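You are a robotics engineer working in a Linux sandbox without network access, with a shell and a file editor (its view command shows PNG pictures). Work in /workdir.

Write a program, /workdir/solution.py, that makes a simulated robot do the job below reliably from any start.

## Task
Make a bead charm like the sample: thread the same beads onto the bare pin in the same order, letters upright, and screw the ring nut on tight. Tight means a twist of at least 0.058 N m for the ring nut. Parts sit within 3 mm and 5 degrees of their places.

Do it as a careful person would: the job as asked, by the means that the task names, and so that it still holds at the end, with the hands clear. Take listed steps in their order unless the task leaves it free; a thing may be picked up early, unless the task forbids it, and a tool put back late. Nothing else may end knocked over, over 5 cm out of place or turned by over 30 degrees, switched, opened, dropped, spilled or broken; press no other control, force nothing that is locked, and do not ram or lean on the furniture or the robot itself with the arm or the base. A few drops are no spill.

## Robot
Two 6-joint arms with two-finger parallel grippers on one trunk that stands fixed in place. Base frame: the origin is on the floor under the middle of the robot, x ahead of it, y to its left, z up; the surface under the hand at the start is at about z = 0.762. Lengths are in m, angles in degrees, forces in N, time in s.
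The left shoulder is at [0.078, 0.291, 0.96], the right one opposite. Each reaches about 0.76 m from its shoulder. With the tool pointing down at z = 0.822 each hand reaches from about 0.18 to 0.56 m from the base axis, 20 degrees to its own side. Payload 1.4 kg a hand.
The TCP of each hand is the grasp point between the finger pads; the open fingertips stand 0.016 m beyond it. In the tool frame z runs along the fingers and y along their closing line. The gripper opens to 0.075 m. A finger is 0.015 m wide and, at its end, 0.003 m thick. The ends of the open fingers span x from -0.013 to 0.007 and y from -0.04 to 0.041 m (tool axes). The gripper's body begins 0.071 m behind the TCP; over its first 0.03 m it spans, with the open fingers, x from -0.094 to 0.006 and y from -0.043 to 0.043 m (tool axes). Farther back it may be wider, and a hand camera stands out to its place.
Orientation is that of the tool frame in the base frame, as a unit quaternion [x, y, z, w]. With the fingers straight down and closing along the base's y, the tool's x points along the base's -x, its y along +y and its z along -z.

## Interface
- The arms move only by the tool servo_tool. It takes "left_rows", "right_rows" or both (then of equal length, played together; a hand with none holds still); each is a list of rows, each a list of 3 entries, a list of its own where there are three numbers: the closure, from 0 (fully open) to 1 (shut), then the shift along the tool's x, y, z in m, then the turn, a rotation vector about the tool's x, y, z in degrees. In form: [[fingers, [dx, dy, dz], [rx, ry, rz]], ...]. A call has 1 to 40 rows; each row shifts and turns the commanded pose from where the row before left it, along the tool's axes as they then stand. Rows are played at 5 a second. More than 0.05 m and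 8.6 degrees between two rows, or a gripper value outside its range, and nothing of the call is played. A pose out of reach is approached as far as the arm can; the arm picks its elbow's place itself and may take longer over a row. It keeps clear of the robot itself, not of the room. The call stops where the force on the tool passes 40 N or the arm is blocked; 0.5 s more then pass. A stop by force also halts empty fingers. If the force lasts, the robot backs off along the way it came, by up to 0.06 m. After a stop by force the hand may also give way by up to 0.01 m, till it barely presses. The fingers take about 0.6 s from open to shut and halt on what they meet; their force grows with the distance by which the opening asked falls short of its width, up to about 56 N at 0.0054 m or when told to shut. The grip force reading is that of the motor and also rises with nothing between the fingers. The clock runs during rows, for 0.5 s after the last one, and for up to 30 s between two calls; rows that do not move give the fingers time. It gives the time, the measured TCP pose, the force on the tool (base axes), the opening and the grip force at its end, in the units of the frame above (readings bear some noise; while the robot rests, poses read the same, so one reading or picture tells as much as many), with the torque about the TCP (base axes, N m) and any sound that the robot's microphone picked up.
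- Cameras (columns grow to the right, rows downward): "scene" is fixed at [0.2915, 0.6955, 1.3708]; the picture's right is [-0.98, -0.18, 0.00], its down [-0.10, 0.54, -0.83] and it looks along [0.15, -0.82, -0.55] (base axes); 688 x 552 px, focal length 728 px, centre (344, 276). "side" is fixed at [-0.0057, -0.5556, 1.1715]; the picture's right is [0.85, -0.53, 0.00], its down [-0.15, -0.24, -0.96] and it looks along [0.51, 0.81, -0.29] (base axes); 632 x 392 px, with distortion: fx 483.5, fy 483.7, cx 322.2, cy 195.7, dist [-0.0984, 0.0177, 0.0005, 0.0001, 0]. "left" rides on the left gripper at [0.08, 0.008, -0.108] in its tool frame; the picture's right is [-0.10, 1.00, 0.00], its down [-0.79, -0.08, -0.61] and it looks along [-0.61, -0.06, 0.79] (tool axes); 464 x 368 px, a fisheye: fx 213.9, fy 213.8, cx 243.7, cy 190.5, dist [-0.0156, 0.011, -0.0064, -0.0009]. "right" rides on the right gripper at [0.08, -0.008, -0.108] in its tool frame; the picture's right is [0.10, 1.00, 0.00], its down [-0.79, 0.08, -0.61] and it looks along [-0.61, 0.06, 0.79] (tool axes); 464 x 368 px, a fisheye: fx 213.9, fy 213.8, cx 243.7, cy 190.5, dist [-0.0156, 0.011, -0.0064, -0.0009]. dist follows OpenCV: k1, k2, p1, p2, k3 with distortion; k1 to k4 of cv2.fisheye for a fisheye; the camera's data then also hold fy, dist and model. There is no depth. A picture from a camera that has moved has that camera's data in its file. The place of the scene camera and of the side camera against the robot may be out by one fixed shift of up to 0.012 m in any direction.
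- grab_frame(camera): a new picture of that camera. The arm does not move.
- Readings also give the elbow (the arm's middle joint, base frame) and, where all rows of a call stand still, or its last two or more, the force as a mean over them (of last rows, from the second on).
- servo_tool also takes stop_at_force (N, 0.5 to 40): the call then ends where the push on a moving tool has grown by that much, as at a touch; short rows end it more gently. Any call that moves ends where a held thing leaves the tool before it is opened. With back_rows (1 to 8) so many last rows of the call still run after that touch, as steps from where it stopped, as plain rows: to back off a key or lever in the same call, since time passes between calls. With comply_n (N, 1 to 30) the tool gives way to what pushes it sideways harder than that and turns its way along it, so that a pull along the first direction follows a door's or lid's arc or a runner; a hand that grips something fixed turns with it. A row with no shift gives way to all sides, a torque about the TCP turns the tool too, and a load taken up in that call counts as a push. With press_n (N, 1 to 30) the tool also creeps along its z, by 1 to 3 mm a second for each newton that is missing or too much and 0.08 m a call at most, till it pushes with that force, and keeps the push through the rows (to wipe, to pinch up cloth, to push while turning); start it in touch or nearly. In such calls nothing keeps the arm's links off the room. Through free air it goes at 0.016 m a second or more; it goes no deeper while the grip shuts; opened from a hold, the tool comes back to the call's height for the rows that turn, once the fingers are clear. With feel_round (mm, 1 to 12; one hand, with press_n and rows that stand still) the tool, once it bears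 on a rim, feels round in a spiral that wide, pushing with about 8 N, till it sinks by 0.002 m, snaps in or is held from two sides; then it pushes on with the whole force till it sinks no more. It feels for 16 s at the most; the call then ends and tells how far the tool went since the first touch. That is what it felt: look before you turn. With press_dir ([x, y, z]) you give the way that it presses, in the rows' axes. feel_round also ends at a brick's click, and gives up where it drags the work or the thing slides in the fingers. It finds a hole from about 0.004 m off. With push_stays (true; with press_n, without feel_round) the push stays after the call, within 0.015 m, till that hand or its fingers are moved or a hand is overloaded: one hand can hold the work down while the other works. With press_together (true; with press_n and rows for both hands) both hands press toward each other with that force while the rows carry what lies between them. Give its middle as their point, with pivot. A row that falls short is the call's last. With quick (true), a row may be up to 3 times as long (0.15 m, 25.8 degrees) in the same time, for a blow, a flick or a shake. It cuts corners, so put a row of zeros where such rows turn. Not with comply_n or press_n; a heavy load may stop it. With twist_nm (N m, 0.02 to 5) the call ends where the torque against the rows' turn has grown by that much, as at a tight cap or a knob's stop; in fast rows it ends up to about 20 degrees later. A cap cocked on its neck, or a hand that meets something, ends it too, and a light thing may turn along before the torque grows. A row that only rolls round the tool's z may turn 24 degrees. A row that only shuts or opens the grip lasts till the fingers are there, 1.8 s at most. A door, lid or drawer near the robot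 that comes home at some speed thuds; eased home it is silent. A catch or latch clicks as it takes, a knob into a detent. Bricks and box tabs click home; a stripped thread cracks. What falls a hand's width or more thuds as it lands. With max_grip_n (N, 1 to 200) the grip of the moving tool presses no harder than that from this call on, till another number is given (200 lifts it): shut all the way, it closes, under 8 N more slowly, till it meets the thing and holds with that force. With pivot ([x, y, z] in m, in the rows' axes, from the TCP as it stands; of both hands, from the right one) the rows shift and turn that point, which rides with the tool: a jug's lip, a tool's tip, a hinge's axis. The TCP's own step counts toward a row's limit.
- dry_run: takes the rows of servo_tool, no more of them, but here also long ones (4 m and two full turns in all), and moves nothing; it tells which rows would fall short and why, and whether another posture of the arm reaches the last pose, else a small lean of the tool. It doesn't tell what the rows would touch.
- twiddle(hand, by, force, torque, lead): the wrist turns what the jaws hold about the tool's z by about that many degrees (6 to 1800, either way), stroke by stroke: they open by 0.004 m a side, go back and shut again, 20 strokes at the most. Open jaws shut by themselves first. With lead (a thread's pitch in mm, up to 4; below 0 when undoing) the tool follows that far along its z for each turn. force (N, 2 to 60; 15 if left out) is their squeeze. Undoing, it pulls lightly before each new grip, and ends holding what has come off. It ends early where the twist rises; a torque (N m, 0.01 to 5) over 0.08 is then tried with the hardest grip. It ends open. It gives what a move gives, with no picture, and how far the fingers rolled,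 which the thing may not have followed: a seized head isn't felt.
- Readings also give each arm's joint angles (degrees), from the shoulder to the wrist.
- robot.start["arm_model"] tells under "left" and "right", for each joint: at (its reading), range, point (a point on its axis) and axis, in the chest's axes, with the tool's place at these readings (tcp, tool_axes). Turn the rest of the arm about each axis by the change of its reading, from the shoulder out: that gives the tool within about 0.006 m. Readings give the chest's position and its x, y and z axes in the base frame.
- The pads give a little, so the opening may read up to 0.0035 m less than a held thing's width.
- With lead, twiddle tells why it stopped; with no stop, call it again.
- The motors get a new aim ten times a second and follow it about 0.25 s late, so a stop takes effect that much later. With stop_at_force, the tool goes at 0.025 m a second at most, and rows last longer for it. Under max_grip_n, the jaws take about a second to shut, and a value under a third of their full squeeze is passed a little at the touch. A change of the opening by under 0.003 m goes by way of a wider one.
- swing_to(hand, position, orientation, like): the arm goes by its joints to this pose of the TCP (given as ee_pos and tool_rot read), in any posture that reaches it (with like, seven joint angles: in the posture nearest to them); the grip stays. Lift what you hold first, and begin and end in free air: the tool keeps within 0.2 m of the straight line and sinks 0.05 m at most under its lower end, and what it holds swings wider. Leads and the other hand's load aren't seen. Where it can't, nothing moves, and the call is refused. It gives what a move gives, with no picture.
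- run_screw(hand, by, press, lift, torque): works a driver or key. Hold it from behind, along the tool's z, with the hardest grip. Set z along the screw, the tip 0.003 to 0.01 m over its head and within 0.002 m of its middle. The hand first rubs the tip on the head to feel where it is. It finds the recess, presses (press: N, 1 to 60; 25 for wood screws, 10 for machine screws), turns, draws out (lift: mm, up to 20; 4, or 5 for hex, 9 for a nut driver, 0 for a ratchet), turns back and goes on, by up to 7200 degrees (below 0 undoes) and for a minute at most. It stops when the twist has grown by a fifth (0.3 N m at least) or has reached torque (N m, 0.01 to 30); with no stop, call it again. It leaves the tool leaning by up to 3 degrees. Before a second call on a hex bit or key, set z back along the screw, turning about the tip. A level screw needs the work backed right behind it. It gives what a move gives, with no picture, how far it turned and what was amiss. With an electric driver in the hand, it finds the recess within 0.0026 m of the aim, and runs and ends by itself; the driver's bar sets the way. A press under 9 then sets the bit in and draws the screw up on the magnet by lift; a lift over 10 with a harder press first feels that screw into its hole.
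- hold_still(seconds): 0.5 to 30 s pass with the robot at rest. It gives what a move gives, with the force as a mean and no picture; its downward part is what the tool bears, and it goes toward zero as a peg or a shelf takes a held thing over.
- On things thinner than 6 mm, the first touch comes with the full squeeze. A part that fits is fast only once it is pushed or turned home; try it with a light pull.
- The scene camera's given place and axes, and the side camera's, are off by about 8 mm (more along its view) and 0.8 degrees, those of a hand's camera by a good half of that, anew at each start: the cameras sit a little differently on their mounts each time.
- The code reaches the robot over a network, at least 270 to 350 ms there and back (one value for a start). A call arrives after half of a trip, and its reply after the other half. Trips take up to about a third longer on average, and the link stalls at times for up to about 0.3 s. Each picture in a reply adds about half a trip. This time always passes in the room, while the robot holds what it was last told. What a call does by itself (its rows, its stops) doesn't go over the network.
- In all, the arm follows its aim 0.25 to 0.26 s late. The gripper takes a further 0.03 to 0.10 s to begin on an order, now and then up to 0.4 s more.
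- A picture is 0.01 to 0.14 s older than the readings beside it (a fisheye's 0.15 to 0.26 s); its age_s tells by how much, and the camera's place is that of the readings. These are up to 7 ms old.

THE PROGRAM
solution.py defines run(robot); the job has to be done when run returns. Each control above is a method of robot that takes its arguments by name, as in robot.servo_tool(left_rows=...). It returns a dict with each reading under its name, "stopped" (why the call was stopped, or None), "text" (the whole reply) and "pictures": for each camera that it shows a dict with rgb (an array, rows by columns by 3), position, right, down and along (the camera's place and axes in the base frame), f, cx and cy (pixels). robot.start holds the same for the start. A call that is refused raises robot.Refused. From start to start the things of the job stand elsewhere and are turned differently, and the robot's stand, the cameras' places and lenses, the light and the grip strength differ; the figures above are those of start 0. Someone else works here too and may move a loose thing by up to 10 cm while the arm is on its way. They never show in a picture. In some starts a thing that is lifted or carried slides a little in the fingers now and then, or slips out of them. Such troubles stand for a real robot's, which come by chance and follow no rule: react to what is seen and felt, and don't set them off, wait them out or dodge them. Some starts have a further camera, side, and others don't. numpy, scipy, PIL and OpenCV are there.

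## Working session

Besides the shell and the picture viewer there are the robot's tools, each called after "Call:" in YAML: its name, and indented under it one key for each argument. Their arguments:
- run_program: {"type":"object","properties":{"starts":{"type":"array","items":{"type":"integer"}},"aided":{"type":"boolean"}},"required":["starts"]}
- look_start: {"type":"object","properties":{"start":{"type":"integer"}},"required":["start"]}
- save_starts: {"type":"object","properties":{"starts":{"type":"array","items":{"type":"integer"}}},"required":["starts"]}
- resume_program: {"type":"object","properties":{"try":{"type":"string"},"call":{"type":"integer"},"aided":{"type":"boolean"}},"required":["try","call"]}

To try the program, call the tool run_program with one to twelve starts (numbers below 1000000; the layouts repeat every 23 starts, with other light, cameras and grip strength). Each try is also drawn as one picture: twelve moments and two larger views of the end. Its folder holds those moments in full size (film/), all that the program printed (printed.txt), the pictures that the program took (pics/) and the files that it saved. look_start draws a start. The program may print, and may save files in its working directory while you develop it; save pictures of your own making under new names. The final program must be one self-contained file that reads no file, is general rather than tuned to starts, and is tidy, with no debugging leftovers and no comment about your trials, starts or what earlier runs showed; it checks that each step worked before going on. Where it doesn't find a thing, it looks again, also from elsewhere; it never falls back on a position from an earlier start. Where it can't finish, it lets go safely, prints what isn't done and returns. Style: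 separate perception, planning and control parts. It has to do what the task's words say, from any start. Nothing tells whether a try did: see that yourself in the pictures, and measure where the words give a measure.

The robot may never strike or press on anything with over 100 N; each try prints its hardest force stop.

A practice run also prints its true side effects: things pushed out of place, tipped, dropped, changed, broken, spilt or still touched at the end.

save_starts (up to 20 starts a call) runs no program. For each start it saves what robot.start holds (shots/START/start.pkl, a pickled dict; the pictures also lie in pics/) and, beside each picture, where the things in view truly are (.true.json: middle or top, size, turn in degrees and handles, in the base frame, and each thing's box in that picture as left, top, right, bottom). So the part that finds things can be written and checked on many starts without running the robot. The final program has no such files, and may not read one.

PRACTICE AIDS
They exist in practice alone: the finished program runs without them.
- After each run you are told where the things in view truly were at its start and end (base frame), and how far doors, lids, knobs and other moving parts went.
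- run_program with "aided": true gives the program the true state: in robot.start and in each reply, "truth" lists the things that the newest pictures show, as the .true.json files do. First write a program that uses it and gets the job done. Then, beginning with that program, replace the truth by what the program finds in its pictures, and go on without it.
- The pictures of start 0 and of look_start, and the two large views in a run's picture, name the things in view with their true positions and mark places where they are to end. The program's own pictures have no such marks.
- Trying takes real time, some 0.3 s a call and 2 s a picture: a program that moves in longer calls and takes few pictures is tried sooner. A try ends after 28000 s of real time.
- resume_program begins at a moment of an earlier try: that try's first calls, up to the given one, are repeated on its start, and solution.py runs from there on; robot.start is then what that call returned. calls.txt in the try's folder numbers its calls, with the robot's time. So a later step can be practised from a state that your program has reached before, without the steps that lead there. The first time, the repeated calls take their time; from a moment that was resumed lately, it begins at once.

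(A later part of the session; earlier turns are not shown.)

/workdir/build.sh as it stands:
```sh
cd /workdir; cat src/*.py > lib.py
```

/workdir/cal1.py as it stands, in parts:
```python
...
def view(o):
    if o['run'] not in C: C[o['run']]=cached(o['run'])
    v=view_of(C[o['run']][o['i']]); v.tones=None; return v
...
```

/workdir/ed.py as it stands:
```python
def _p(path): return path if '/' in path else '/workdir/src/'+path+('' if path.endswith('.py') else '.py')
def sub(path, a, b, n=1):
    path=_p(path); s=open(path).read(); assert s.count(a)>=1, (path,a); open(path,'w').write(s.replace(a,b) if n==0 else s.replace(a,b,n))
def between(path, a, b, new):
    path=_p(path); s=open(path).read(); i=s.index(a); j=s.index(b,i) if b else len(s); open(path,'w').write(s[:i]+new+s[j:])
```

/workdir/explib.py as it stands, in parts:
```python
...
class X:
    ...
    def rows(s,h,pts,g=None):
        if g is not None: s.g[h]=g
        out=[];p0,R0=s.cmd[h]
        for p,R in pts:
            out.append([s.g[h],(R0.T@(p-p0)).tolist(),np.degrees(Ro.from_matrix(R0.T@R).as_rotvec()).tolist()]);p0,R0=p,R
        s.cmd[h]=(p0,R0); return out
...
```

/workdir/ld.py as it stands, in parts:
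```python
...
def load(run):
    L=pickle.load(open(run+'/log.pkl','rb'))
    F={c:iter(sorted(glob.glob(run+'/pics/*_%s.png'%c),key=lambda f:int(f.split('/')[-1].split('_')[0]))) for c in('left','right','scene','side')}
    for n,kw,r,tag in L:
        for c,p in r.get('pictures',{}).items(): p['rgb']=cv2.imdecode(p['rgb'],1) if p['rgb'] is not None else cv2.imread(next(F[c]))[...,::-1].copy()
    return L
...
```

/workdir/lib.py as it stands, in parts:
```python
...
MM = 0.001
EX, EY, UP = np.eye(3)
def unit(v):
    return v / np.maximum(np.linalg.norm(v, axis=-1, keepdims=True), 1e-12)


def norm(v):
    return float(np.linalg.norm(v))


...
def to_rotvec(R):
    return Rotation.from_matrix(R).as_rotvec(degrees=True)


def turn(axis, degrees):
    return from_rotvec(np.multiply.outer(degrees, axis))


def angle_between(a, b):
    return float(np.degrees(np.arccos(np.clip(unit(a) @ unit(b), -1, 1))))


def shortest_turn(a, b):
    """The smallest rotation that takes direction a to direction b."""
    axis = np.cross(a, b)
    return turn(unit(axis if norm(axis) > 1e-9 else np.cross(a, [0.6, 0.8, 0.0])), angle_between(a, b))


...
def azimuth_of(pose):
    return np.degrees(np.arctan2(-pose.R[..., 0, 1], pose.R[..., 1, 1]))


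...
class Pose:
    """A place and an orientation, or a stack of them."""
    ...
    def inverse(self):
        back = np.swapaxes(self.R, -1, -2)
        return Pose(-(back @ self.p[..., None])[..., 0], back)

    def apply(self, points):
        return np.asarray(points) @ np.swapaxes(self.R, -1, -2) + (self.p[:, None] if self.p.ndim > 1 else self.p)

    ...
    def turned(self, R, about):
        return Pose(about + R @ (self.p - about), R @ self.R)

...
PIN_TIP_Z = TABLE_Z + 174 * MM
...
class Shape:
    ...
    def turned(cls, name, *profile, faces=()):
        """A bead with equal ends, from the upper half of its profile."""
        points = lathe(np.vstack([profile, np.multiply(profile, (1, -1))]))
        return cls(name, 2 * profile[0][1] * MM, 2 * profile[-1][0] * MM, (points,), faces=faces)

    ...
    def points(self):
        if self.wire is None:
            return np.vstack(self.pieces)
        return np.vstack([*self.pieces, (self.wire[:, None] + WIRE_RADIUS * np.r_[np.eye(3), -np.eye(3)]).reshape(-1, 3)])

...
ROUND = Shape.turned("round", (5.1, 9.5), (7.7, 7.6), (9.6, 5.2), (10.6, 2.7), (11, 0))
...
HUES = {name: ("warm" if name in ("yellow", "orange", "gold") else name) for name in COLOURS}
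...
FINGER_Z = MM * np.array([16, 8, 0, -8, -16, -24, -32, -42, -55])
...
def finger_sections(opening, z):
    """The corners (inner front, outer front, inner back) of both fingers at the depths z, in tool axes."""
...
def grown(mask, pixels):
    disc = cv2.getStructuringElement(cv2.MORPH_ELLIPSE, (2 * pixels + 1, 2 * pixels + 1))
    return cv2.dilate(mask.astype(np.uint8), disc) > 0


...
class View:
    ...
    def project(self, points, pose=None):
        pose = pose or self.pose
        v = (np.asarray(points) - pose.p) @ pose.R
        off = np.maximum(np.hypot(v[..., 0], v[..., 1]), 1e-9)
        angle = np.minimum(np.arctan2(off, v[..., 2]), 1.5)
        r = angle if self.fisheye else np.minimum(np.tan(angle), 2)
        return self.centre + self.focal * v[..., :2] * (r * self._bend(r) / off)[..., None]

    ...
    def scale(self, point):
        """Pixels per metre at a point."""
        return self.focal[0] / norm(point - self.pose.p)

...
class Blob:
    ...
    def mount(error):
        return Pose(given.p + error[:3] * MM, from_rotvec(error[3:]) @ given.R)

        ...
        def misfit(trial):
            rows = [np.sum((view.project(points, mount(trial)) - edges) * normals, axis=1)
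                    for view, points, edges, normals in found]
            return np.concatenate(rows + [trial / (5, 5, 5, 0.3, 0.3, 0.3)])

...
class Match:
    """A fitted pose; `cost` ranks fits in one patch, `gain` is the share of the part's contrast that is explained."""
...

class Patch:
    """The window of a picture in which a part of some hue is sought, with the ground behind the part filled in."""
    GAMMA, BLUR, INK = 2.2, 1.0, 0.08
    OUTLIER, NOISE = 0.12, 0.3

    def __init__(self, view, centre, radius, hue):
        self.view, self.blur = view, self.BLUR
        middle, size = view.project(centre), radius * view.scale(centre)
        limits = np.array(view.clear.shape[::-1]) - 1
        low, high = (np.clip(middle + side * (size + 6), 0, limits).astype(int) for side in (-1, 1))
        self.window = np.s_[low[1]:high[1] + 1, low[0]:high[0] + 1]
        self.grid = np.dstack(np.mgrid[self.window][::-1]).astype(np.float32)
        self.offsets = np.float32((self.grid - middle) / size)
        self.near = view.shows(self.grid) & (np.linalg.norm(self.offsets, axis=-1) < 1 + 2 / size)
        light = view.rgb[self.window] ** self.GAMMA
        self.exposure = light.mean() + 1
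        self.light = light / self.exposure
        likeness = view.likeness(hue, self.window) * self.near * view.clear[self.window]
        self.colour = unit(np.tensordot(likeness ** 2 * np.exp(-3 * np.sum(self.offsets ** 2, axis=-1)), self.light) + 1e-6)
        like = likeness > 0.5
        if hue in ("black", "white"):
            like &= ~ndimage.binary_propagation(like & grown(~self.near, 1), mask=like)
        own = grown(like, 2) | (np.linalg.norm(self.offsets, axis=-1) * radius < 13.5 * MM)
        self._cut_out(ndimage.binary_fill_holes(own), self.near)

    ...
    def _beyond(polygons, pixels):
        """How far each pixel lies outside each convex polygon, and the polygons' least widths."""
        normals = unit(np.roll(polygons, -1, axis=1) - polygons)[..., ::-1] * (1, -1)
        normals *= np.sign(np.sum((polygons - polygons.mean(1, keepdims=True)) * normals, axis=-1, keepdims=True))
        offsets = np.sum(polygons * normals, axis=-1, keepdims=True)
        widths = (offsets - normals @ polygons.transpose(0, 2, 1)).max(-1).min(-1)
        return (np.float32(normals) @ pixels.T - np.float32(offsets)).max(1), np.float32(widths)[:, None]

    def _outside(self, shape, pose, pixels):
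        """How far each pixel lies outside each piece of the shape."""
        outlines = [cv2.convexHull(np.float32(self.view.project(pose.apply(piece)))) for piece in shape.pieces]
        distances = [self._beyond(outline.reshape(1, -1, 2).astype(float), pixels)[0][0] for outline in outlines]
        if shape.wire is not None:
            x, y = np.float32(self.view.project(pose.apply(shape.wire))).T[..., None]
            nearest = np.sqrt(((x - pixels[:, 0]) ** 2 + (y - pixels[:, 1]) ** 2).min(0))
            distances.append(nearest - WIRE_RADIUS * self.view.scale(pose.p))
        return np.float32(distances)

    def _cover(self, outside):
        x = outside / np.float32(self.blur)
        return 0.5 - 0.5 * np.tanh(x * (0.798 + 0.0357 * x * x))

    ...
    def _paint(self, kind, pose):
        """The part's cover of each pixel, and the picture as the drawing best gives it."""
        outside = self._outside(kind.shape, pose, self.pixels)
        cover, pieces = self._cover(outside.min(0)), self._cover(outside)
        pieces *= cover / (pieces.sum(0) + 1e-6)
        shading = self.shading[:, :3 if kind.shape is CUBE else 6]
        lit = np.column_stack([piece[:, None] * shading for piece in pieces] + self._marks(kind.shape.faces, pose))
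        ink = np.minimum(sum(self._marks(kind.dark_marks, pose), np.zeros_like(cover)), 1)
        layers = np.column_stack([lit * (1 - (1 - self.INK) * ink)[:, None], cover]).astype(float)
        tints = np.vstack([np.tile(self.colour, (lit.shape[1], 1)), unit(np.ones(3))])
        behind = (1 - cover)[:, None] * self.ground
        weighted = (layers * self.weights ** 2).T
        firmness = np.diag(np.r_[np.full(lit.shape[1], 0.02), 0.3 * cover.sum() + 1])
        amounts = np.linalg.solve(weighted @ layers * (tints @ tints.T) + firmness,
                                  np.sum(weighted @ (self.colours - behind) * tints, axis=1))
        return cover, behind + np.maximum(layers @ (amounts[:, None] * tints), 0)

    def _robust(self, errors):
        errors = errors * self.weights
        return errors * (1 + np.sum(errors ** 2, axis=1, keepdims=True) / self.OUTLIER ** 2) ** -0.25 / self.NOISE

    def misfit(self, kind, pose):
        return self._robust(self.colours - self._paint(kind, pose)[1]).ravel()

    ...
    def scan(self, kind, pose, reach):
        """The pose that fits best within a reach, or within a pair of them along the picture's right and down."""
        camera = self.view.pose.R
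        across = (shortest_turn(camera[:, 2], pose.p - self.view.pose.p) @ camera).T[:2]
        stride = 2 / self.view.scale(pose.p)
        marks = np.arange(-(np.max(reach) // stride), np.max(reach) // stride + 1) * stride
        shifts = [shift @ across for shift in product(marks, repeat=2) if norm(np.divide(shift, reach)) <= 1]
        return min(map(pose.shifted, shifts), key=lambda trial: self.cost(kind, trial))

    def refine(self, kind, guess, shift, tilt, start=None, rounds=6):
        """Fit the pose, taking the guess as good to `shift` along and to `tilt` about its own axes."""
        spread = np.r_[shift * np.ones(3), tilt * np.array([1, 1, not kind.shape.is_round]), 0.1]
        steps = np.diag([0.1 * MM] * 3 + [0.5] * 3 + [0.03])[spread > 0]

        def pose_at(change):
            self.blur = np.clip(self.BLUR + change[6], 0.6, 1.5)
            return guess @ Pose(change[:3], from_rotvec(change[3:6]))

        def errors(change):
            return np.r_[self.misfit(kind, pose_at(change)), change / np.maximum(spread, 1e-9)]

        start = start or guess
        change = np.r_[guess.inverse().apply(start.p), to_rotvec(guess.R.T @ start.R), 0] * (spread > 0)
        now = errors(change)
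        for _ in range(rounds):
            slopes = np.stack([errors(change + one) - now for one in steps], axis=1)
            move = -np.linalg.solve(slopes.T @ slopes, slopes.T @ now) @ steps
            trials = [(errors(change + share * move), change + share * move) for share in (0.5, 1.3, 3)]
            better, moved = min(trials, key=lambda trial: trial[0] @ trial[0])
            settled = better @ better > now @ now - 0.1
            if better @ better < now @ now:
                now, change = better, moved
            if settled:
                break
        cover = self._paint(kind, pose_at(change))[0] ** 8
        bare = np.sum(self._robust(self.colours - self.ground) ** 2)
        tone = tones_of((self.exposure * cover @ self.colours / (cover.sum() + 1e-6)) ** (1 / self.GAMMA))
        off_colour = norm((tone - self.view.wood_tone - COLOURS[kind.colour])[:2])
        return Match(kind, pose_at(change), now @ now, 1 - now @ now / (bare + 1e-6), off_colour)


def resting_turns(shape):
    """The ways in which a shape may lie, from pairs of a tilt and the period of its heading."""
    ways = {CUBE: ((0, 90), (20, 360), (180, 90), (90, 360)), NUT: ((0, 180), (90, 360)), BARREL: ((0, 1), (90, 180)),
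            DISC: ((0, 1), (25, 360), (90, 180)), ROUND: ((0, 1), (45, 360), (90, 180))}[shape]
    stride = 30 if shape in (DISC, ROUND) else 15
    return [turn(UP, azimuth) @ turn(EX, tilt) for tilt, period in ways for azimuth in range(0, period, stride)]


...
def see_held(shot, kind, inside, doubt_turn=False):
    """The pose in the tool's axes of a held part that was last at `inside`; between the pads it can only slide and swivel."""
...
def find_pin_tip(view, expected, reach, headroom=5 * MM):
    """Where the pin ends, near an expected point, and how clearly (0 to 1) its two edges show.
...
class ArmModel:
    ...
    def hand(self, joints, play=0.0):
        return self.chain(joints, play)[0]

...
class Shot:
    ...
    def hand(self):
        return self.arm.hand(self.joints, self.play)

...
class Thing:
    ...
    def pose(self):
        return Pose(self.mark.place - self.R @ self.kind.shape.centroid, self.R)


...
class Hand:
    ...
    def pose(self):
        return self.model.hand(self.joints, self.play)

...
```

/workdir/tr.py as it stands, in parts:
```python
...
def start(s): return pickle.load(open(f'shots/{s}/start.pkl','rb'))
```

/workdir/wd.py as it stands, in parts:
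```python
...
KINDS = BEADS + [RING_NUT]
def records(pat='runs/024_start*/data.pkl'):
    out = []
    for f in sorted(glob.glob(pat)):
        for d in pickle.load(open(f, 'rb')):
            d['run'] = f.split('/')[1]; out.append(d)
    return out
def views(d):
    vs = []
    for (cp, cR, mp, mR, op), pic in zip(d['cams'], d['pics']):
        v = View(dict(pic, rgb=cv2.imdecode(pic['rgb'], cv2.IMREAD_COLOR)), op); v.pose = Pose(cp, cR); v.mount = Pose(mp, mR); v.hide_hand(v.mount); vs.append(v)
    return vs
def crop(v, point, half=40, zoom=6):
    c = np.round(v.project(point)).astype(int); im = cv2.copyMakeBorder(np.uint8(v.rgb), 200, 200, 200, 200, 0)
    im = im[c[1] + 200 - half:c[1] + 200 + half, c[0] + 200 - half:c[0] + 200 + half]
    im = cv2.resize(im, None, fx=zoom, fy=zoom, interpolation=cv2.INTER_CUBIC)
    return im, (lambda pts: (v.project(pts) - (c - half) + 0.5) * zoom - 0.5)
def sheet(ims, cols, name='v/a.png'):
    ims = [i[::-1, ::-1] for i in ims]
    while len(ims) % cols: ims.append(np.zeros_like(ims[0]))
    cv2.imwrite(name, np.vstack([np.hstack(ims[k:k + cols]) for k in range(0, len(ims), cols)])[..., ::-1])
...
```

```bash
cd /workdir && ls runs/022_start4 runs/024_start0 | head -30; cat runs/022_start4/printed.txt; tail -22 runs/022_start4/calls.txt | cut -c1-250; python3 - <<'EOF'
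import pickle, numpy as np
L = pickle.load(open('runs/022_start4/log.pkl','rb'))
for i,(n,kw,r,tag) in enumerate(L):
    if i > 465 and 'tighten' in tag and 'left_torque' in r:
        print(i, n, {k:(len(v) if 'rows' in k else v) for k,v in kw.items()}, r['left_torque'], r['left_contact_force'], r['left_opening'], r['left_grasp_force'], r['stopped'], r.get('sound'))
print([t for t in L[-3][2].get('truth',[]) or L[-4][2].get('truth',[]) if 'nut' in t['name'] or 'pin' in t['name']])
print(L[476][2]['text'][:1500])
EOF
```

```text
runs/022_start4:
calls.txt
film.png
log.pkl
notes.txt
printed.txt
solution.py

runs/024_start0:
calls.txt
data.pkl
film
film.png
log.pkl
notes.txt
pics
printed.txt
solution.py
The charm is made and its nut is tight.
475 979.1 s servo_tool
476 982.8 s servo_tool
477 991.8 s servo_tool
478 993.4 s servo_tool
479 995.8 s servo_tool
480 996.1 s grab_frame
481 998.8 s servo_tool
482 999.9 s servo_tool
483 1001.0 s servo_tool
484 1004.8 s servo_tool
485 1013.4 s servo_tool
486 1015.1 s servo_tool
487 1017.5 s servo_tool
488 1017.8 s grab_frame
489 1021.5 s servo_tool
490 1024.6 s servo_tool
491 1027.9 s servo_tool
492 1028.2 s grab_frame
493 1031.9 s servo_tool
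494 1034.9 s servo_tool
495 1035.2 s grab_frame
496 1038.4 s servo_tool
466 servo_tool {'left_rows': 40, 'twist_nm': 0.15} [0.03, -0.05, 0.04] [-10.2, 1.9, 0.6] 0.0037 12.4 None None
467 servo_tool {'left_rows': 3} [0.02, -0.05, 0.01] [-5.5, 1.0, -2.2] 0.0394 0.0 None None
468 servo_tool {'left_rows': 25} [-0.04, 0.0, -0.01] [-2.8, 4.7, -2.3] 0.0394 0.1 None None
470 servo_tool {'left_rows': 5, 'max_grip_n': 12} [-0.03, 0.05, -0.02] [-2.4, 4.3, -0.6] 0.0037 12.3 None None
471 servo_tool {'left_rows': 40, 'twist_nm': 0.15} [0.01, 0.04, 0.06] [6.0, -1.9, 2.8] 0.0041 7.0 stopped in row 38 (left hand): the torque grew by the amount asked; the commanded pose is now the measured one None
472 servo_tool {'left_rows': 3} [0.0, 0.06, 0.06] [3.6, -1.4, 1.5] 0.0399 0.0 None None
473 servo_tool {'left_rows': 24} [-0.08, 0.0, -0.03] [-3.0, 5.5, -2.1] 0.0399 0.1 None None
475 servo_tool {'left_rows': 1} [-0.05, 0.01, 0.01] [-2.4, 5.2, -1.9] 0.0399 0.1 None None
476 servo_tool {'left_rows': 5, 'max_grip_n': 12} [-0.01, -0.04, 0.1] [-1.0, 3.7, -1.3] 0.012 11.3 None None
477 servo_tool {'left_rows': 25, 'twist_nm': 0.2} [0.05, -0.01, 0.22] [1.4, -4.6, 0.0] 0.0187 14.7 None None
478 servo_tool {'left_rows': 3} [0.04, -0.02, 0.1] [2.3, -3.8, 0.6] 0.0397 0.1 None None
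479 servo_tool {'left_rows': 8} [-0.02, -0.02, -0.02] [-3.5, 5.1, -2.3] 0.0397 0.2 None None
481 servo_tool {'left_rows': 1} [0.01, 0.02, 0.01] [-1.4, 1.6, -0.2] 0.0397 0.1 None None
482 servo_tool {'left_rows': 1} [-0.01, 0.0, -0.02] [-0.4, 0.3, 0.4] 0.0397 0.0 None None
483 servo_tool {'left_rows': 1} [0.06, 0.03, -0.04] [3.0, -3.1, 1.8] 0.0397 0.1 None None
484 servo_tool {'left_rows': 5, 'max_grip_n': 12} [0.0, 0.11, 0.05] [-0.6, 0.8, 0.8] 0.0108 9.0 None None
485 servo_tool {'left_rows': 25, 'twist_nm': 0.2} [0.05, 0.04, 0.26] [1.0, -4.5, 1.7] 0.0168 15.1 None None
486 servo_tool {'left_rows': 3} [0.03, 0.02, 0.09] [1.8, -3.7, 0.5] 0.0399 0.0 None None
487 servo_tool {'left_rows': 8} [-0.05, 0.01, -0.03] [-3.0, 5.5, -2.2] 0.0399 0.2 None None
489 servo_tool {'left_rows': 5} [0.0, 0.07, -0.02] [0.8, -1.2, 0.4] 0.0399 0.1 None None
[{'name': 'pink letter bead', 'centre': [0.41, 0.055, 0.887], 'size': [0.018, 0.018, 0.018], 'yaw': 132.0, 'tilt': 0, 'foot_top_z': [0.878, 0.896]}, {'name': 'ring nut', 'centre': [0.41, 0.055, 0.944], 'size': [0.023, 0.016, 0.035], 'yaw': 63.0, 'tilt': 0, 'foot_top_z': [0.927, 0.962]}, {'name': 'charm pin', 'centre': [0.41, 0.055, 0.855], 'size': [0.018, 0.021, 0.162], 'yaw': -92.0, 'tilt': 0, 'foot_top_z': [0.774, 0.936]}]
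t: 982.8
left_ee_pos: [0.4092, 0.0505, 0.9596]
left_tool_rot: [-0.379, 0.833, 0.137, 0.379]
left_contact_force: [-1.0, 3.7, -1.3]
left_mean force: [-1.93, 3.68, -0.73]
left_torque: [-0.01, -0.04, 0.1]
left_opening: 0.012
left_grasp_force: 11.3
left_joint angles: [48.1, 34.8, 0.0, 68.7, 79.2, 137.5, 98.0]
left_elbow: [0.1735, 0.1726, 1.1769]
right_ee_pos: [0.2859, -0.321, 1.038]
right_tool_rot: [-0.048, 0.985, -0.011, 0.164]
right_contact_force: [0.2, 0.9, 0.4]
right_mean force: [-0.07, 0.14, -0.1]
right_torque: [-0.01, 0.03, -0.02]
right_opening: 0.0403
right_grasp_force: 0.1
right_joint angles: [-4.2, -16.2, 0.0, 104.7, 72.5, 88.9, -9.7]
right_elbow: [0.0069, -0.2966, 1.2123]
left joints allow a turn about the tool's z of: [220.0, -20.0]
chest position: [-0.0001, -0.0002, 0.96]
chest axes: [[1.0, 0.0, 0.0], [0.0, 1.0, 0.0], [0.0, 0.0, 1.0]]
```

```bash
cd /workdir && cat > /tmp/p.py <<'EOF'
from ed import *
sub('24_match', '''class Patch:
''', '''def descend(errors, change, steps, rounds):
    """Lessen a sum of squared errors by Gauss-Newton along some steps; gives the change and that sum."""
    now = errors(change)
    for _ in range(rounds):
        slopes = np.stack([errors(change + one) - now for one in steps], axis=1)
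        move = -np.linalg.solve(slopes.T @ slopes, slopes.T @ now) @ steps
        trials = [(errors(change + share * move), change + share * move) for share in (0.5, 1.3, 3)]
        better, moved = min(trials, key=lambda trial: trial[0] @ trial[0])
        settled = better @ better > now @ now - 0.1
        if better @ better < now @ now:
            now, change = better, moved
        if settled:
            break
    return change, now @ now


def picture_axes(view, point):
    """The directions in which a point would move straight right and straight down in the picture."""
    return (shortest_turn(view.pose.axis, point - view.pose.p) @ view.pose.R).T[:2]


def scan_shifts(view, point, reach):
    """Shifts of a point, two pixels apart, within a reach or within a pair of them along the picture's right and down."""
    stride = 2 / view.scale(point)
    marks = np.arange(-(np.max(reach) // stride), np.max(reach) // stride + 1) * stride
    return np.array([shift for shift in product(marks, repeat=2) if norm(np.divide(shift, reach)) <= 1]) @ picture_axes(view, point)


class Patch:
''')
between('24_match', '''        """The pose that fits best within a reach''', '    def refine', '''        return min(map(pose.shifted, scan_shifts(self.view, pose.p, reach)), key=partial(self.cost, kind))

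''')
between('24_match', '''        change = np.r_[guess.inverse().apply(start.p)''', '''        cover = self._paint(kind, pose_at(change))''', '''        change = np.r_[guess.inverse().apply(start.p), to_rotvec(guess.R.T @ start.R), 0] * (spread > 0)
        change, cost = descend(errors, change, steps, rounds)
''')
sub('24_match', 'return Match(kind, pose_at(change), now @ now, 1 - now @ now / (bare + 1e-6), off_colour)', 'return Match(kind, pose_at(change), cost, 1 - cost / (bare + 1e-6), off_colour)')
sub('24_match', 'self.view, self.blur = view, self.BLUR', 'self.view, self.blur, self.unveiled, self.veil = view, self.BLUR, 1.0, 0.0')
sub('24_match', '''        layers = np.column_stack([lit * (1 - (1 - self.INK) * ink)[:, None], cover]).astype(float)''', '''        layers = np.column_stack([lit * (1 - (1 - self.INK) * ink)[:, None], cover]).astype(float) * self.unveiled''')
sub('24_match', '''        behind = (1 - cover)[:, None] * self.ground
''', '''        behind = (1 - cover)[:, None] * self.ground * self.unveiled + self.veil
''')
sub('24_match', '''    def _outside(self, shape, pose, pixels):
        """How far each pixel lies outside each piece of the shape."""
        outlines = [cv2.convexHull(np.float32(self.view.project(pose.apply(piece)))) for piece in shape.pieces]
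        distances = [self._beyond(outline.reshape(1, -1, 2).astype(float), pixels)[0][0] for outline in outlines]
''', '''    def _outside_hull(self, points, pixels):
        outline = cv2.convexHull(np.float32(self.view.project(points)))
        return self._beyond(outline.reshape(1, -1, 2).astype(float), pixels)[0][0]

    def _outside(self, shape, pose, pixels):
        """How far each pixel lies outside each piece of the shape."""
        distances = [self._outside_hull(pose.apply(piece), pixels) for piece in shape.pieces]
''')
sub('24_match', '''def resting_turns(shape):''', '''class GripPatch(Patch):
    """The window in which a resting camera sees the other hand's fingers and their load before a known backdrop."""
    RADIUS = 27 * MM

    def __init__(self, view, backdrop, centre, kind, opening):
        super().__init__(view, centre, self.RADIUS, HUES[kind.colour])
        self.kind = kind
        self.fingers = finger_sections(opening, FINGER_Z[:6]).reshape(2, -1, 3)
        gain = np.median(view.rgb[view.clear] / (backdrop.rgb[view.clear] + 0.1), axis=0)
        self.backdrop = (gain * backdrop.rgb[self.window][self.near]) ** self.GAMMA / self.exposure

    def _draw_fingers(self, hand):
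        """Put the far finger before the backdrop and the near one before everything."""
        fingers = sorted(map(hand.apply, self.fingers), key=lambda points: norm(points[0] - self.view.pose.p))
        near, far = (self._cover(self._outside_hull(points, self.pixels))[:, None] for points in fingers)
        dark = np.median(self.colours[near[:, 0] >= 0.9 * near.max()], axis=0)
        self.ground, self.unveiled, self.veil = self.backdrop + far * (dark - self.backdrop), 1 - near, near * dark

    def fit(self, hand, inside, ray, reach):
        """The poses of the hand and of its load, which may sit elsewhere along a ray, and how well they explain the picture."""
        axes, handle = picture_axes(self.view, hand.p), inside.apply(self.kind.shape.handle)
        slides = np.array([ray, np.cross(EY, ray)])
        spread = np.array([reach, reach, 2.5 * MM, 0.8 * MM, 0.01 if self.kind.shape is ROUND else 8, 0.1])

        def poses(change):
            self.blur = np.clip(self.BLUR + change[5], 0.6, 1.5)
            shifted = hand.shifted(change[:2] @ axes)
            self._draw_fingers(shifted)
            return shifted, shifted @ inside.turned(turn(EY, change[4]), handle).shifted(change[2:4] @ slides)

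        def errors(change):
            return np.r_[self.misfit(self.kind, poses(change)[1]), change / spread]

        def best_of(changes):
            return min(changes, key=lambda change: norm(errors(change)))

        change = best_of(np.r_[axes @ shift, np.zeros(4)] for shift in scan_shifts(self.view, hand.p, reach))
        change = best_of(change + slide * np.eye(6)[2] for slide in MM * np.arange(-6, 7, 2))
        change, cost = descend(errors, change, np.diag([0.1 * MM] * 4 + [0.5, 0.03]), 8)
        return *poses(change), 1 - cost / np.sum(self._robust(self.colours - self.backdrop) ** 2)


def resting_turns(shape):''')
EOF
python3 /tmp/p.py; sh build.sh; cat > w2.py <<'EOF'
from wd import *
import copy, time
R = records(); ims = []; E = []
for i, d in enumerate(R):
    hv, wv = views(d); kind = KINDS[d['kind']]; hand, inside, tip = Pose(*d['hand']), Pose(*d['inside']), d['tip']
    # makeshift backdrop
    m = np.zeros(wv.clear.shape, np.uint8)
    for pts in [hand.apply(finger_sections(d['opening'], FINGER_Z[:7]).reshape(-1, 3)), (hand @ inside).apply(kind.shape.points)]:
        cv2.fillConvexPoly(m, cv2.convexHull(np.int32(wv.project(pts))), 1)
    m = grown(m, 9); bd = copy.copy(wv)
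    near = ndimage.distance_transform_edt(m, sampling=(3, 1), return_distances=False, return_indices=True)
    bd.rgb = np.where(m[..., None], cv2.GaussianBlur(wv.rgb[tuple(near)], (0, 0), 2), wv.rgb)
    wt, clar = find_pin_tip(wv, tip, 4 * MM); ht, hclar = find_pin_tip(hv, tip, 4 * MM)
    if i % 3 == 0: tip0 = wv.pose.inverse().apply(wt)
    wt = wv.pose.apply(tip0)
    t0 = time.time(); P = GripPatch(wv, bd, (hand @ inside).p, kind, d['opening'])
    h2, load, gain = P.fit(hand, inside, unit((inside.p - hv.mount.p) * (1, 0, 1)), 12 * MM)
    dw, dh = load.p - wt, (hand @ inside).p - ht
    A = np.vstack([picture_axes(wv, tip), unit(np.cross(UP, tip - hv.pose.p))])
    dd = np.linalg.solve(A, np.r_[A[:2] @ dw, A[2] @ dh])
    true = np.array(d['truth']['centre']) - np.r_[d['pin']['centre'][:2], PIN_TIP_Z]
    Z = turn(UP, -azimuth_of(hand)); ins2 = h2.inverse() @ load
    E.append(Z @ (dd - true) * 1e3)
    print('%2d %-20s' % (i, kind), 'old', Z @ ((hand @ inside).p - tip - true) * 1e3, 'new', E[-1], 'slide', (ins2.p - inside.p)[::2] * 1e3, 'tilt %.0f/%.0f gain %.2f clar %.2f %.2f blur %.2f %.1fs' % (angle_between(load.axis, UP), d['truth']['tilt'], gain, clar, hclar, P.blur, time.time() - t0))
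    if i % 3 == 1:
        im, pr = crop(wv, tip + 14 * MM * UP, 32, 5)
        for pts, c in [(h2.apply(f), (0, 255, 0)) for f in P.fingers] + [(load.apply(p), (255, 0, 0)) for p in kind.shape.pieces]:
            cv2.polylines(im, [cv2.convexHull(np.int32(pr(pts)))], True, c)
        cv2.circle(im, tuple(np.int32(pr(wt))), 2, (0, 255, 255), -1); ims.append(im)
E = np.array(E); print(E.mean(0), E.std(0)); sheet(ims, 5)
EOF
python3 w2.py
```

```text
 0 white disc bead      old [ 0.54 -0.46  6.79] new [-1.64 -1.54 10.33] slide [ 1.57 -1.72] tilt 1/0 gain 0.96 clar 0.97 0.95 blur 0.85 0.2s
 1 white disc bead      old [1.75 0.36 5.81] new [-0.87  0.41 10.92] slide [ 1.6  -1.57] tilt 12/0 gain 0.94 clar 1.11 1.12 blur 0.84 0.2s
 2 white disc bead      old [1.53 0.43 8.15] new [-0.8   0.75 10.6 ] slide [ 1.69 -1.33] tilt 7/1 gain 0.96 clar 1.10 1.05 blur 0.86 0.2s
 3 orange letter bead   old [-3.45  0.2   2.14] new [1.05 0.32 0.6 ] slide [-2.42 -0.  ] tilt 2/3 gain 0.97 clar 1.02 0.90 blur 0.74 0.2s
 4 orange letter bead   old [-3.53  0.47  3.4 ] new [1.03 0.61 0.83] slide [-2.44  0.32] tilt 3/4 gain 0.97 clar 1.04 0.97 blur 0.74 0.2s
 5 orange letter bead   old [-4.32 -0.28  2.66] new [1.07 0.15 0.25] slide [-2.23  0.72] tilt 5/4 gain 0.96 clar 1.04 1.05 blur 0.76 0.2s
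 6 ring nut             old [-0.68  0.06  1.81] new [ 0.47 -0.38  2.4 ] slide [-0.87 -0.06] tilt 0/1 gain 0.86 clar 0.93 1.04 blur 0.89 0.2s
 7 ring nut             old [-0.15 -0.07  0.87] new [ 1.01 -0.26  2.57] slide [-0.74 -0.26] tilt 1/1 gain 0.86 clar 0.89 1.08 blur 0.86 0.2s
 8 ring nut             old [-0.52  0.1   4.33] new [ 1.43 -0.05  2.7 ] slide [-1.62 -0.54] tilt 1/2 gain 0.85 clar 0.89 1.05 blur 0.95 0.3s
 9 orange letter bead   old [-0.43 -0.26 -0.12] new [-0.28  0.49  1.21] slide [-0.8  -1.35] tilt 2/0 gain 0.98 clar 0.97 0.98 blur 0.78 0.2s
10 orange letter bead   old [0.24 0.63 0.12] new [0.44 0.87 0.77] slide [-0.82 -1.38] tilt 1/1 gain 0.97 clar 1.04 0.99 blur 0.79 0.2s
11 orange letter bead   old [-0.53  0.43  0.96] new [0.44 0.58 0.22] slide [-0.43 -0.88] tilt 1/0 gain 0.97 clar 1.05 0.99 blur 0.82 0.2s
12 ring nut             old [-6.03 -0.26  3.56] new [-1.15 -0.44  1.28] slide [-2.7   4.25] tilt 3/3 gain 0.87 clar 0.78 1.11 blur 0.95 0.2s
13 ring nut             old [-4.96  0.22  4.61] new [-0.52  0.25  1.38] slide [-2.84  4.  ] tilt 2/4 gain 0.85 clar 0.92 1.02 blur 0.95 0.2s
14 ring nut             old [-4.9  -0.47  4.04] new [-0.09 -0.22  1.03] slide [-2.64  4.13] tilt 2/4 gain 0.86 clar 0.92 1.05 blur 0.98 0.2s
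15 teal barrel bead     old [ 1.36 -0.11 -1.26] new [ 1.81 -0.33  3.04] slide [-0.37 -0.25] tilt 2/1 gain 0.91 clar 0.75 1.05 blur 1.01 0.1s
16 teal barrel bead     old [ 1.08  0.93 -0.06] new [1.8  1.24 4.24] slide [-0.47 -1.74] tilt 1/0 gain 0.90 clar 0.79 0.95 blur 1.01 0.2s
17 teal barrel bead     old [0.31 0.22 2.19] new [2.34 0.38 3.15] slide [-0.37 -0.11] tilt 4/1 gain 0.92 clar 0.65 0.87 blur 1.00 0.1s
18 purple round bead    old [-0.42 -0.51  0.88] new [-0.17 -1.03 -0.12] slide [-0.36 -1.71] tilt 1/1 gain 0.98 clar 0.91 0.87 blur 0.85 0.2s
19 purple round bead    old [ 0.14  0.55 -0.27] new [ 0.82 -0.   -0.73] slide [-0.47 -0.98] tilt 1/2 gain 0.98 clar 0.87 0.81 blur 0.90 0.2s
20 purple round bead    old [-0.55 -0.13  1.02] new [ 0.36  0.56 -0.89] slide [-0.4  -1.08] tilt 1/2 gain 0.98 clar 0.83 0.81 blur 0.90 0.2s
21 teal barrel bead     old [-0.77 -0.07  1.11] new [ 1.22 -0.18  0.28] slide [-1.13 -0.49] tilt 16/4 gain 0.95 clar 0.99 1.09 blur 0.81 0.2s
22 teal barrel bead     old [-0.54  0.44 -0.09] new [0.75 0.5  0.04] slide [-0.42 -1.08] tilt 4/4 gain 0.95 clar 1.09 0.94 blur 0.81 0.2s
23 teal barrel bead     old [-1.22  0.12  4.35] new [-2.98  0.05  0.56] slide [ 2.11 -3.39] tilt 6/4 gain 0.95 clar 0.98 0.95 blur 0.87 0.2s
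24 purple round bead    old [ 1.17 -0.06  0.81] new [ 0.3  -0.76 -0.37] slide [-0.01 -1.98] tilt 1/2 gain 0.99 clar 0.95 1.03 blur 0.84 0.2s
25 purple round bead    old [ 0.94  0.33 -0.56] new [ 0.34  0.13 -1.68] slide [-0.06 -1.37] tilt 0/2 gain 0.98 clar 0.89 0.95 blur 0.85 0.1s
26 purple round bead    old [1.55 0.55 0.92] new [ 1.45 -0.19 -1.43] slide [ 0.12 -0.95] tilt 1/2 gain 0.98 clar 0.99 1.07 blur 0.84 0.2s
27 yellow letter bead   old [ 0.67 -0.48 -0.64] new [ 1.24 -0.96  4.8 ] slide [-0.21 -1.07] tilt 6/1 gain 0.97 clar 0.91 0.99 blur 0.87 0.2s
28 yellow letter bead   old [ 0.17  0.02 -0.16] new [1.32 0.07 5.71] slide [-0.44 -1.07] tilt 4/1 gain 0.97 clar 0.78 1.02 blur 0.84 0.2s
29 yellow letter bead   old [-0.15  0.39  2.38] new [1.43 0.47 5.68] slide [-0.04 -0.95] tilt 6/0 gain 0.97 clar 1.02 0.91 blur 0.85 0.2s
30 black disc bead      old [ 0.38 -0.28  0.88] new [-0.93  0.16 -0.04] slide [ 0.12 -2.42] tilt 2/0 gain 0.97 clar 0.84 0.84 blur 1.10 0.2s
31 black disc bead      old [ 0.8   0.64 -0.19] new [0.14 0.62 0.29] slide [-0.12 -1.97] tilt 2/0 gain 0.96 clar 0.75 0.98 blur 1.03 0.2s
32 black disc bead      old [-0.24 -0.2   2.22] new [-0.85  0.03  0.03] slide [ 0.13 -2.46] tilt 2/1 gain 0.98 clar 0.94 0.89 blur 1.10 0.2s
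33 ring nut             old [-0.4   0.18  1.2 ] new [-1.33 -0.11  0.48] slide [-0.07 -0.98] tilt 0/0 gain 0.92 clar 0.70 1.09 blur 1.02 0.2s
34 ring nut             old [0.51 0.15 0.78] new [-0.06  0.12  0.53] slide [-0.06 -1.1 ] tilt 1/1 gain 0.94 clar 0.66 1.04 blur 1.01 0.2s
35 ring nut             old [-0.16 -0.54  0.45] new [-0.49 -1.06  0.69] slide [-0.01 -1.15] tilt 1/0 gain 0.90 clar 0.71 0.87 blur 1.03 0.2s
36 black disc bead      old [-2.32  0.28  0.9 ] new [ 0.54  0.16 -0.03] slide [-1.92 -0.2 ] tilt 0/0 gain 0.98 clar 0.98 1.00 blur 0.74 0.1s
37 black disc bead      old [-2.42  0.2   1.26] new [0.37 0.09 0.73] slide [-1.69 -0.23] tilt 1/2 gain 0.98 clar 0.97 1.03 blur 0.74 0.1s
38 black disc bead      old [-3.41  0.3   1.98] new [0.34 0.39 0.17] slide [-1.68  0.05] tilt 1/0 gain 0.97 clar 1.03 0.95 blur 0.79 0.1s
39 green letter bead    old [ 0.21  0.75 -0.34] new [0.7  0.48 0.45] slide [-0.2  -3.24] tilt 2/0 gain 0.98 clar 0.84 1.02 blur 0.79 0.2s
40 green letter bead    old [0.78 0.54 1.31] new [1.47 0.75 1.09] slide [-0.12 -3.25] tilt 1/1 gain 0.98 clar 0.86 0.94 blur 0.78 0.2s
41 green letter bead    old [ 0.21 -0.44  0.62] new [ 1.34 -0.26  0.38] slide [-0.05 -3.08] tilt 4/0 gain 0.97 clar 0.96 1.04 blur 0.84 0.2s
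42 ring nut             old [-2.48 -0.72  1.85] new [-0.28 -0.81  2.65] slide [-1.63 -0.78] tilt 1/0 gain 0.96 clar 0.88 1.08 blur 0.83 0.2s
43 ring nut             old [-2.58 -0.24  1.52] new [-0.22 -0.34  3.15] slide [-1.79 -1.09] tilt 1/0 gain 0.96 clar 0.96 1.03 blur 0.83 0.2s
44 ring nut             old [-2.87  0.16  1.43] new [-0.08  0.3   3.09] slide [-1.9  -1.45] tilt 1/1 gain 0.95 clar 1.03 1.09 blur 0.84 0.2s
45 black disc bead      old [-2.19 -0.94  1.4 ] new [-0.75  1.23  0.37] slide [-2.35  2.26] tilt 9/2 gain 0.96 clar 0.57 1.07 blur 1.05 0.1s
46 black disc bead      old [-3.   -0.46  4.46] new [ 0.1  -0.74  0.64] slide [-2.75  1.46] tilt 6/3 gain 0.96 clar 0.85 0.97 blur 1.10 0.1s
47 black disc bead      old [-3.97 -0.93  5.16] new [-0.38 -1.48  1.24] slide [-2.72  1.5 ] tilt 4/3 gain 0.96 clar 0.78 0.99 blur 1.11 0.1s
48 green letter bead    old [ 0.18 -0.41 -0.44] new [ 0.02 -0.65 -0.01] slide [-0.2  -2.36] tilt 3/1 gain 0.98 clar 0.95 0.98 blur 0.85 0.2s
49 green letter bead    old [ 0.01 -0.66 -0.37] new [ 0.08 -0.91 -0.09] slide [-0.08 -2.58] tilt 3/1 gain 0.98 clar 0.84 0.92 blur 0.86 0.2s
50 green letter bead    old [ 0.35 -0.17  1.19] new [0.66 0.31 0.08] slide [ 0.23 -2.23] tilt 4/1 gain 0.98 clar 0.90 0.84 blur 0.88 0.2s
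51 ring nut             old [-6.03  1.51  3.35] new [0.92 1.81 5.24] slide [-2.46  3.5 ] tilt 1/1 gain 0.96 clar 0.94 0.97 blur 0.80 0.2s
52 ring nut             old [-5.84  0.94  3.76] new [0.93 0.67 5.74] slide [-2.45  3.33] tilt 2/2 gain 0.96 clar 0.83 0.95 blur 0.82 0.2s
53 ring nut             old [-5.96  0.39  7.08] new [0.83 0.2  6.06] slide [-2.01  3.72] tilt 1/1 gain 0.96 clar 1.04 0.91 blur 0.86 0.2s
[0.31 0.05 1.89] [0.97 0.66 2.83]
```

View /workdir/v/a.png

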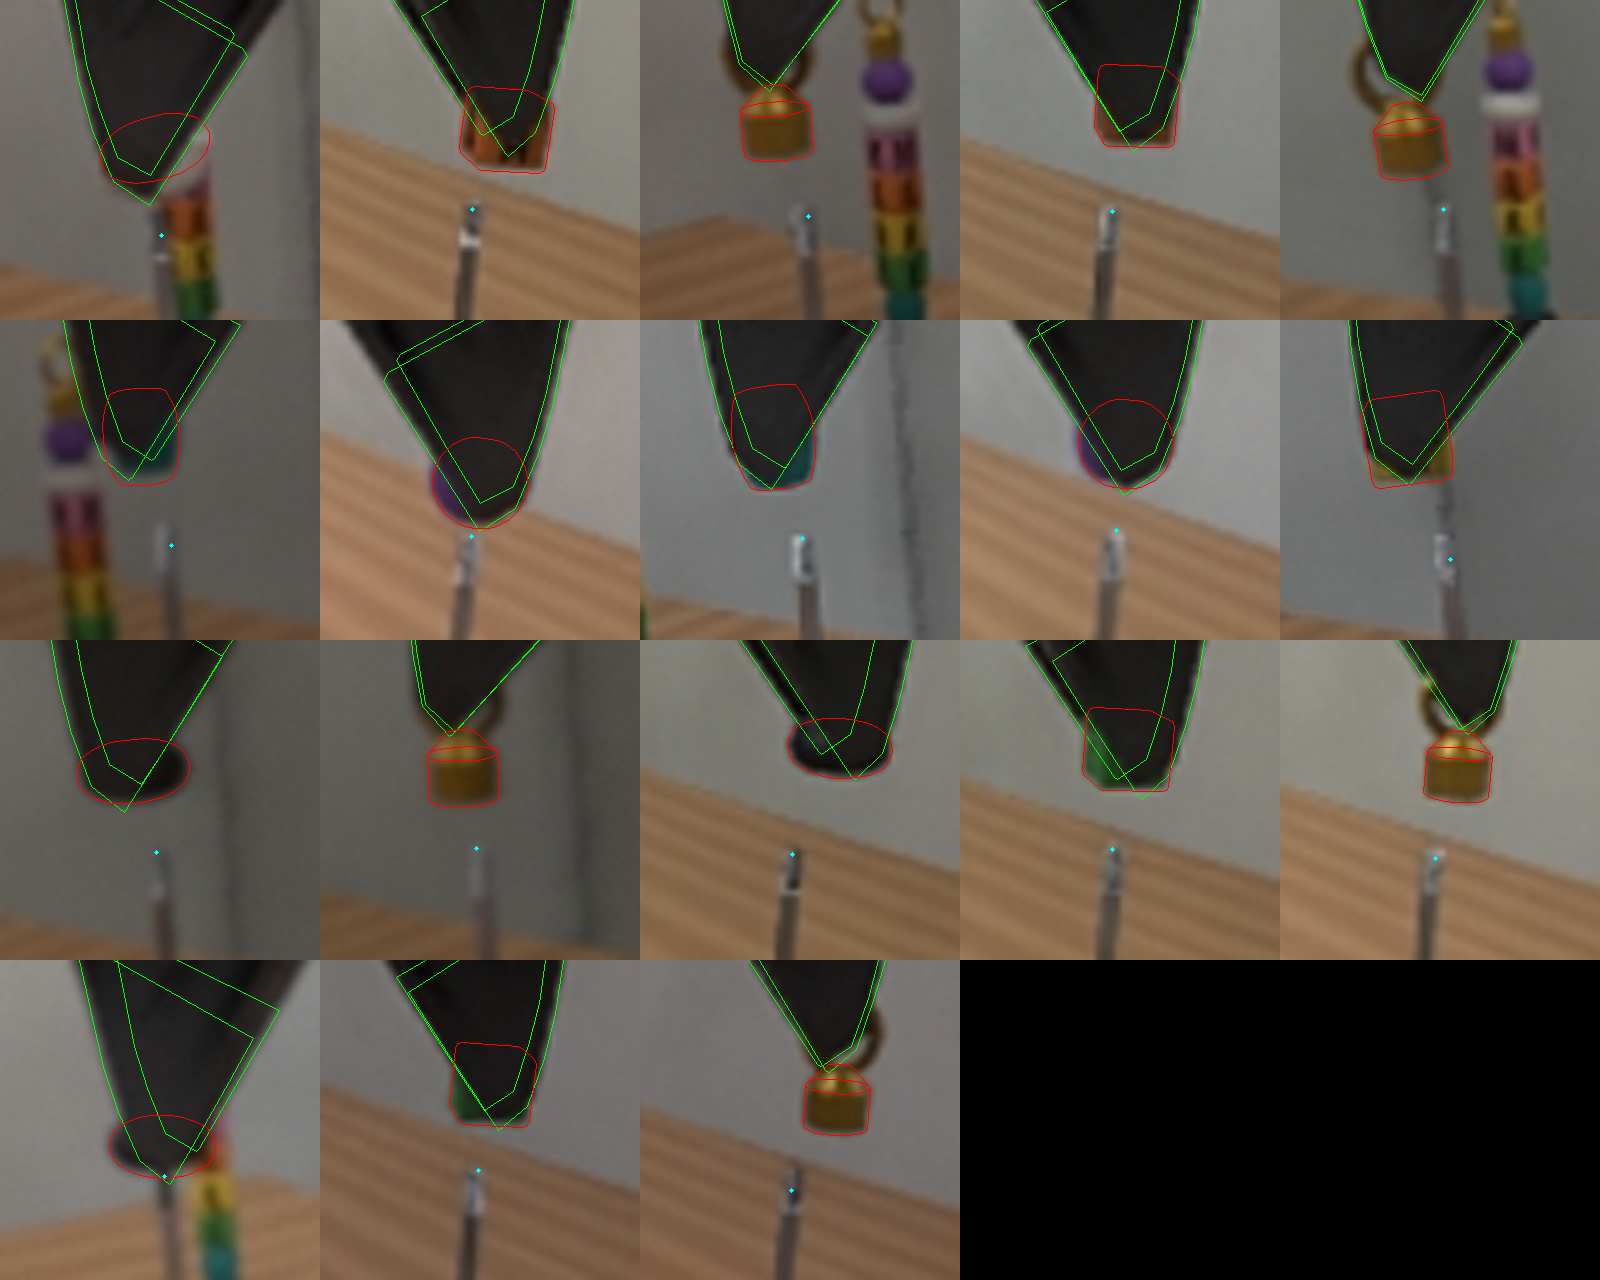

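```bash
cd /workdir && cat > w3.py <<'EOF'
from wd import *
R = records(); rows = [[], []]
for i in range(0, len(R), 3):
    d = R[i]
    for k, v in enumerate(views(d)):
        tip = d['tip']; t, c = find_pin_tip(v, tip, 4 * MM)
        side = unit(np.cross(UP, tip - v.pose.p)); xs, zs = np.arange(-11, 11, .25) * MM, np.arange(-40, 40, .25) * MM
        pts = t + xs[:, None] * side + zs[:, None, None] * UP
        im = cv2.remap(v.rgb, np.float32(v.project(pts)), None, cv2.INTER_CUBIC)
        im = np.uint8(np.clip((im - np.median(im)) * 2.2 + 128, 0, 255)); im[160, :14] = im[160, -14:] = (0, 255, 0); im[:6, 44] = im[180:184, 44] = (0, 255, 0)
        rows[k].append(im[::-1])
cv2.imwrite('v/a.png', np.vstack([np.hstack(r) for r in rows])[..., ::-1])
EOF
python3 w3.py
```

```text
(no output)
```

View /workdir/v/a.png

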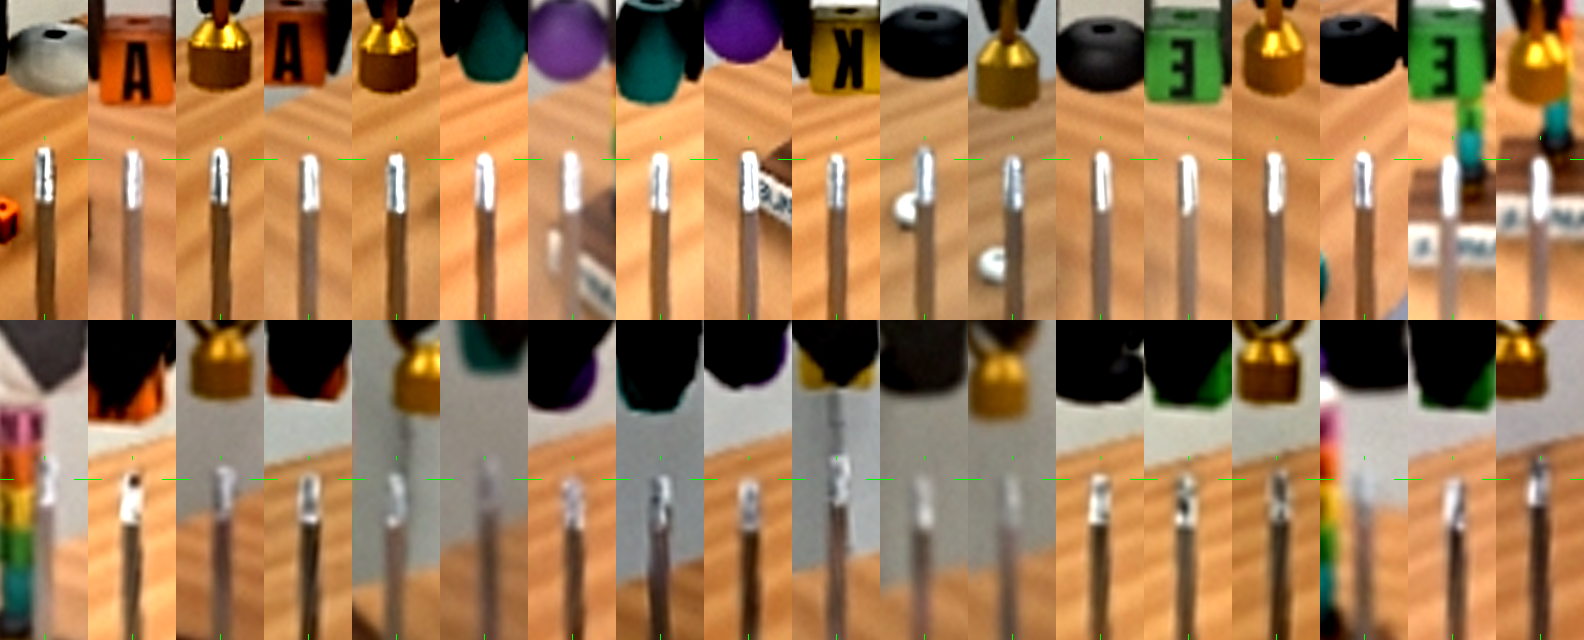

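```bash
cd /workdir && grep -A12 "== white" runs/024_start0/notes.txt | cut -c1-160; cat > w4.py <<'EOF'
from wd import *
R = records(); ims = []
class S: pass
for i in (0, 1, 2, 30, 45):
    d = R[i]; hv, wv = views(d); kind = KINDS[d['kind']]; hand, inside = Pose(*d['hand']), Pose(*d['inside'])
    s = S(); s.view, s.hand = hv, hand
    new = see_held(s, kind, inside); print(i, inside.p * 1e3, (new.p - inside.p) * 1e3, new is inside)
    im, pr = crop(hv, (hand @ inside).p, 40, 4)
    for P, c in ((inside, (255, 0, 0)), (new, (0, 255, 0))): cv2.polylines(im, [cv2.convexHull(np.int32(pr((hand @ P).apply(kind.shape.points))))], True, c)
    ims.append(im)
for i in (0, 1, 2, 30, 45):
    d = R[i]; hv, wv = views(d); kind = KINDS[d['kind']]; hand, inside = Pose(*d['hand']), Pose(*d['inside'])
    im, pr = crop(wv, (hand @ inside).p, 32, 5); ims.append(np.uint8(np.clip(im * 1.6, 0, 255)))
sheet(ims, 5)
EOF
python3 w4.py
```

```text
== white disc bead
 plan R az 60 lean 35 eff 35 cost 0.0 at 395.5,96.1,768.7 err 4.5,-10.9,0.7 y-0 t0 / y108 t0 B 0.85
 plan R az 60 lean 35 eff 35 cost 0.0 at 395.6,96.5,768.0 err 4.6,-10.5,0.0 y0 t0 / y108 t0 B 0.83
  follow True err 4.5,-10.6,-0.0 y-0 t0 B 0.80
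  follow True err 4.5,-10.7,0.0 y0 t0 B 0.76
  held -3.1,0.1,-4.0 turn 0 t0 / y108 t0 B 0.58 cost 384.0,336.0 ang 27 op 24.60
  held UNSEEN turn 0 t1 / y108 t1 B 0.39 cost 230.0,213.0 ang 13 op 24.60
  held UNSEEN turn 0 t0 / y88 t0 B 0.26 cost 190.0,155.0 ang 24 op 24.60
  pair 20 err 0.5,-0.5,6.8 clar 0.96
  held UNSEEN turn 0 t0 / y88 t0 B 0.33 cost 187.0,172.0 ang 11 op 24.60
  pair 13 err 1.7,0.4,5.8 clar 1.11
  held UNSEEN turn 0 t0 / y88 t1 B 0.38 cost 204.0,195.0 ang 8 op 24.60
  pair 9 err 1.5,0.4,8.2 clar 1.10
0 [0.5  0.14 8.52] [0. 0. 0.] True
1 [0.5  0.14 8.52] [0. 0. 0.] True
2 [0.5  0.14 8.52] [0. 0. 0.] True
30 [ 2.73  0.13 12.95] [ 0.17 -0.03  0.22] False
45 [ 1.47 -0.68 13.55] [-0.32 -2.02 -0.18] False
```

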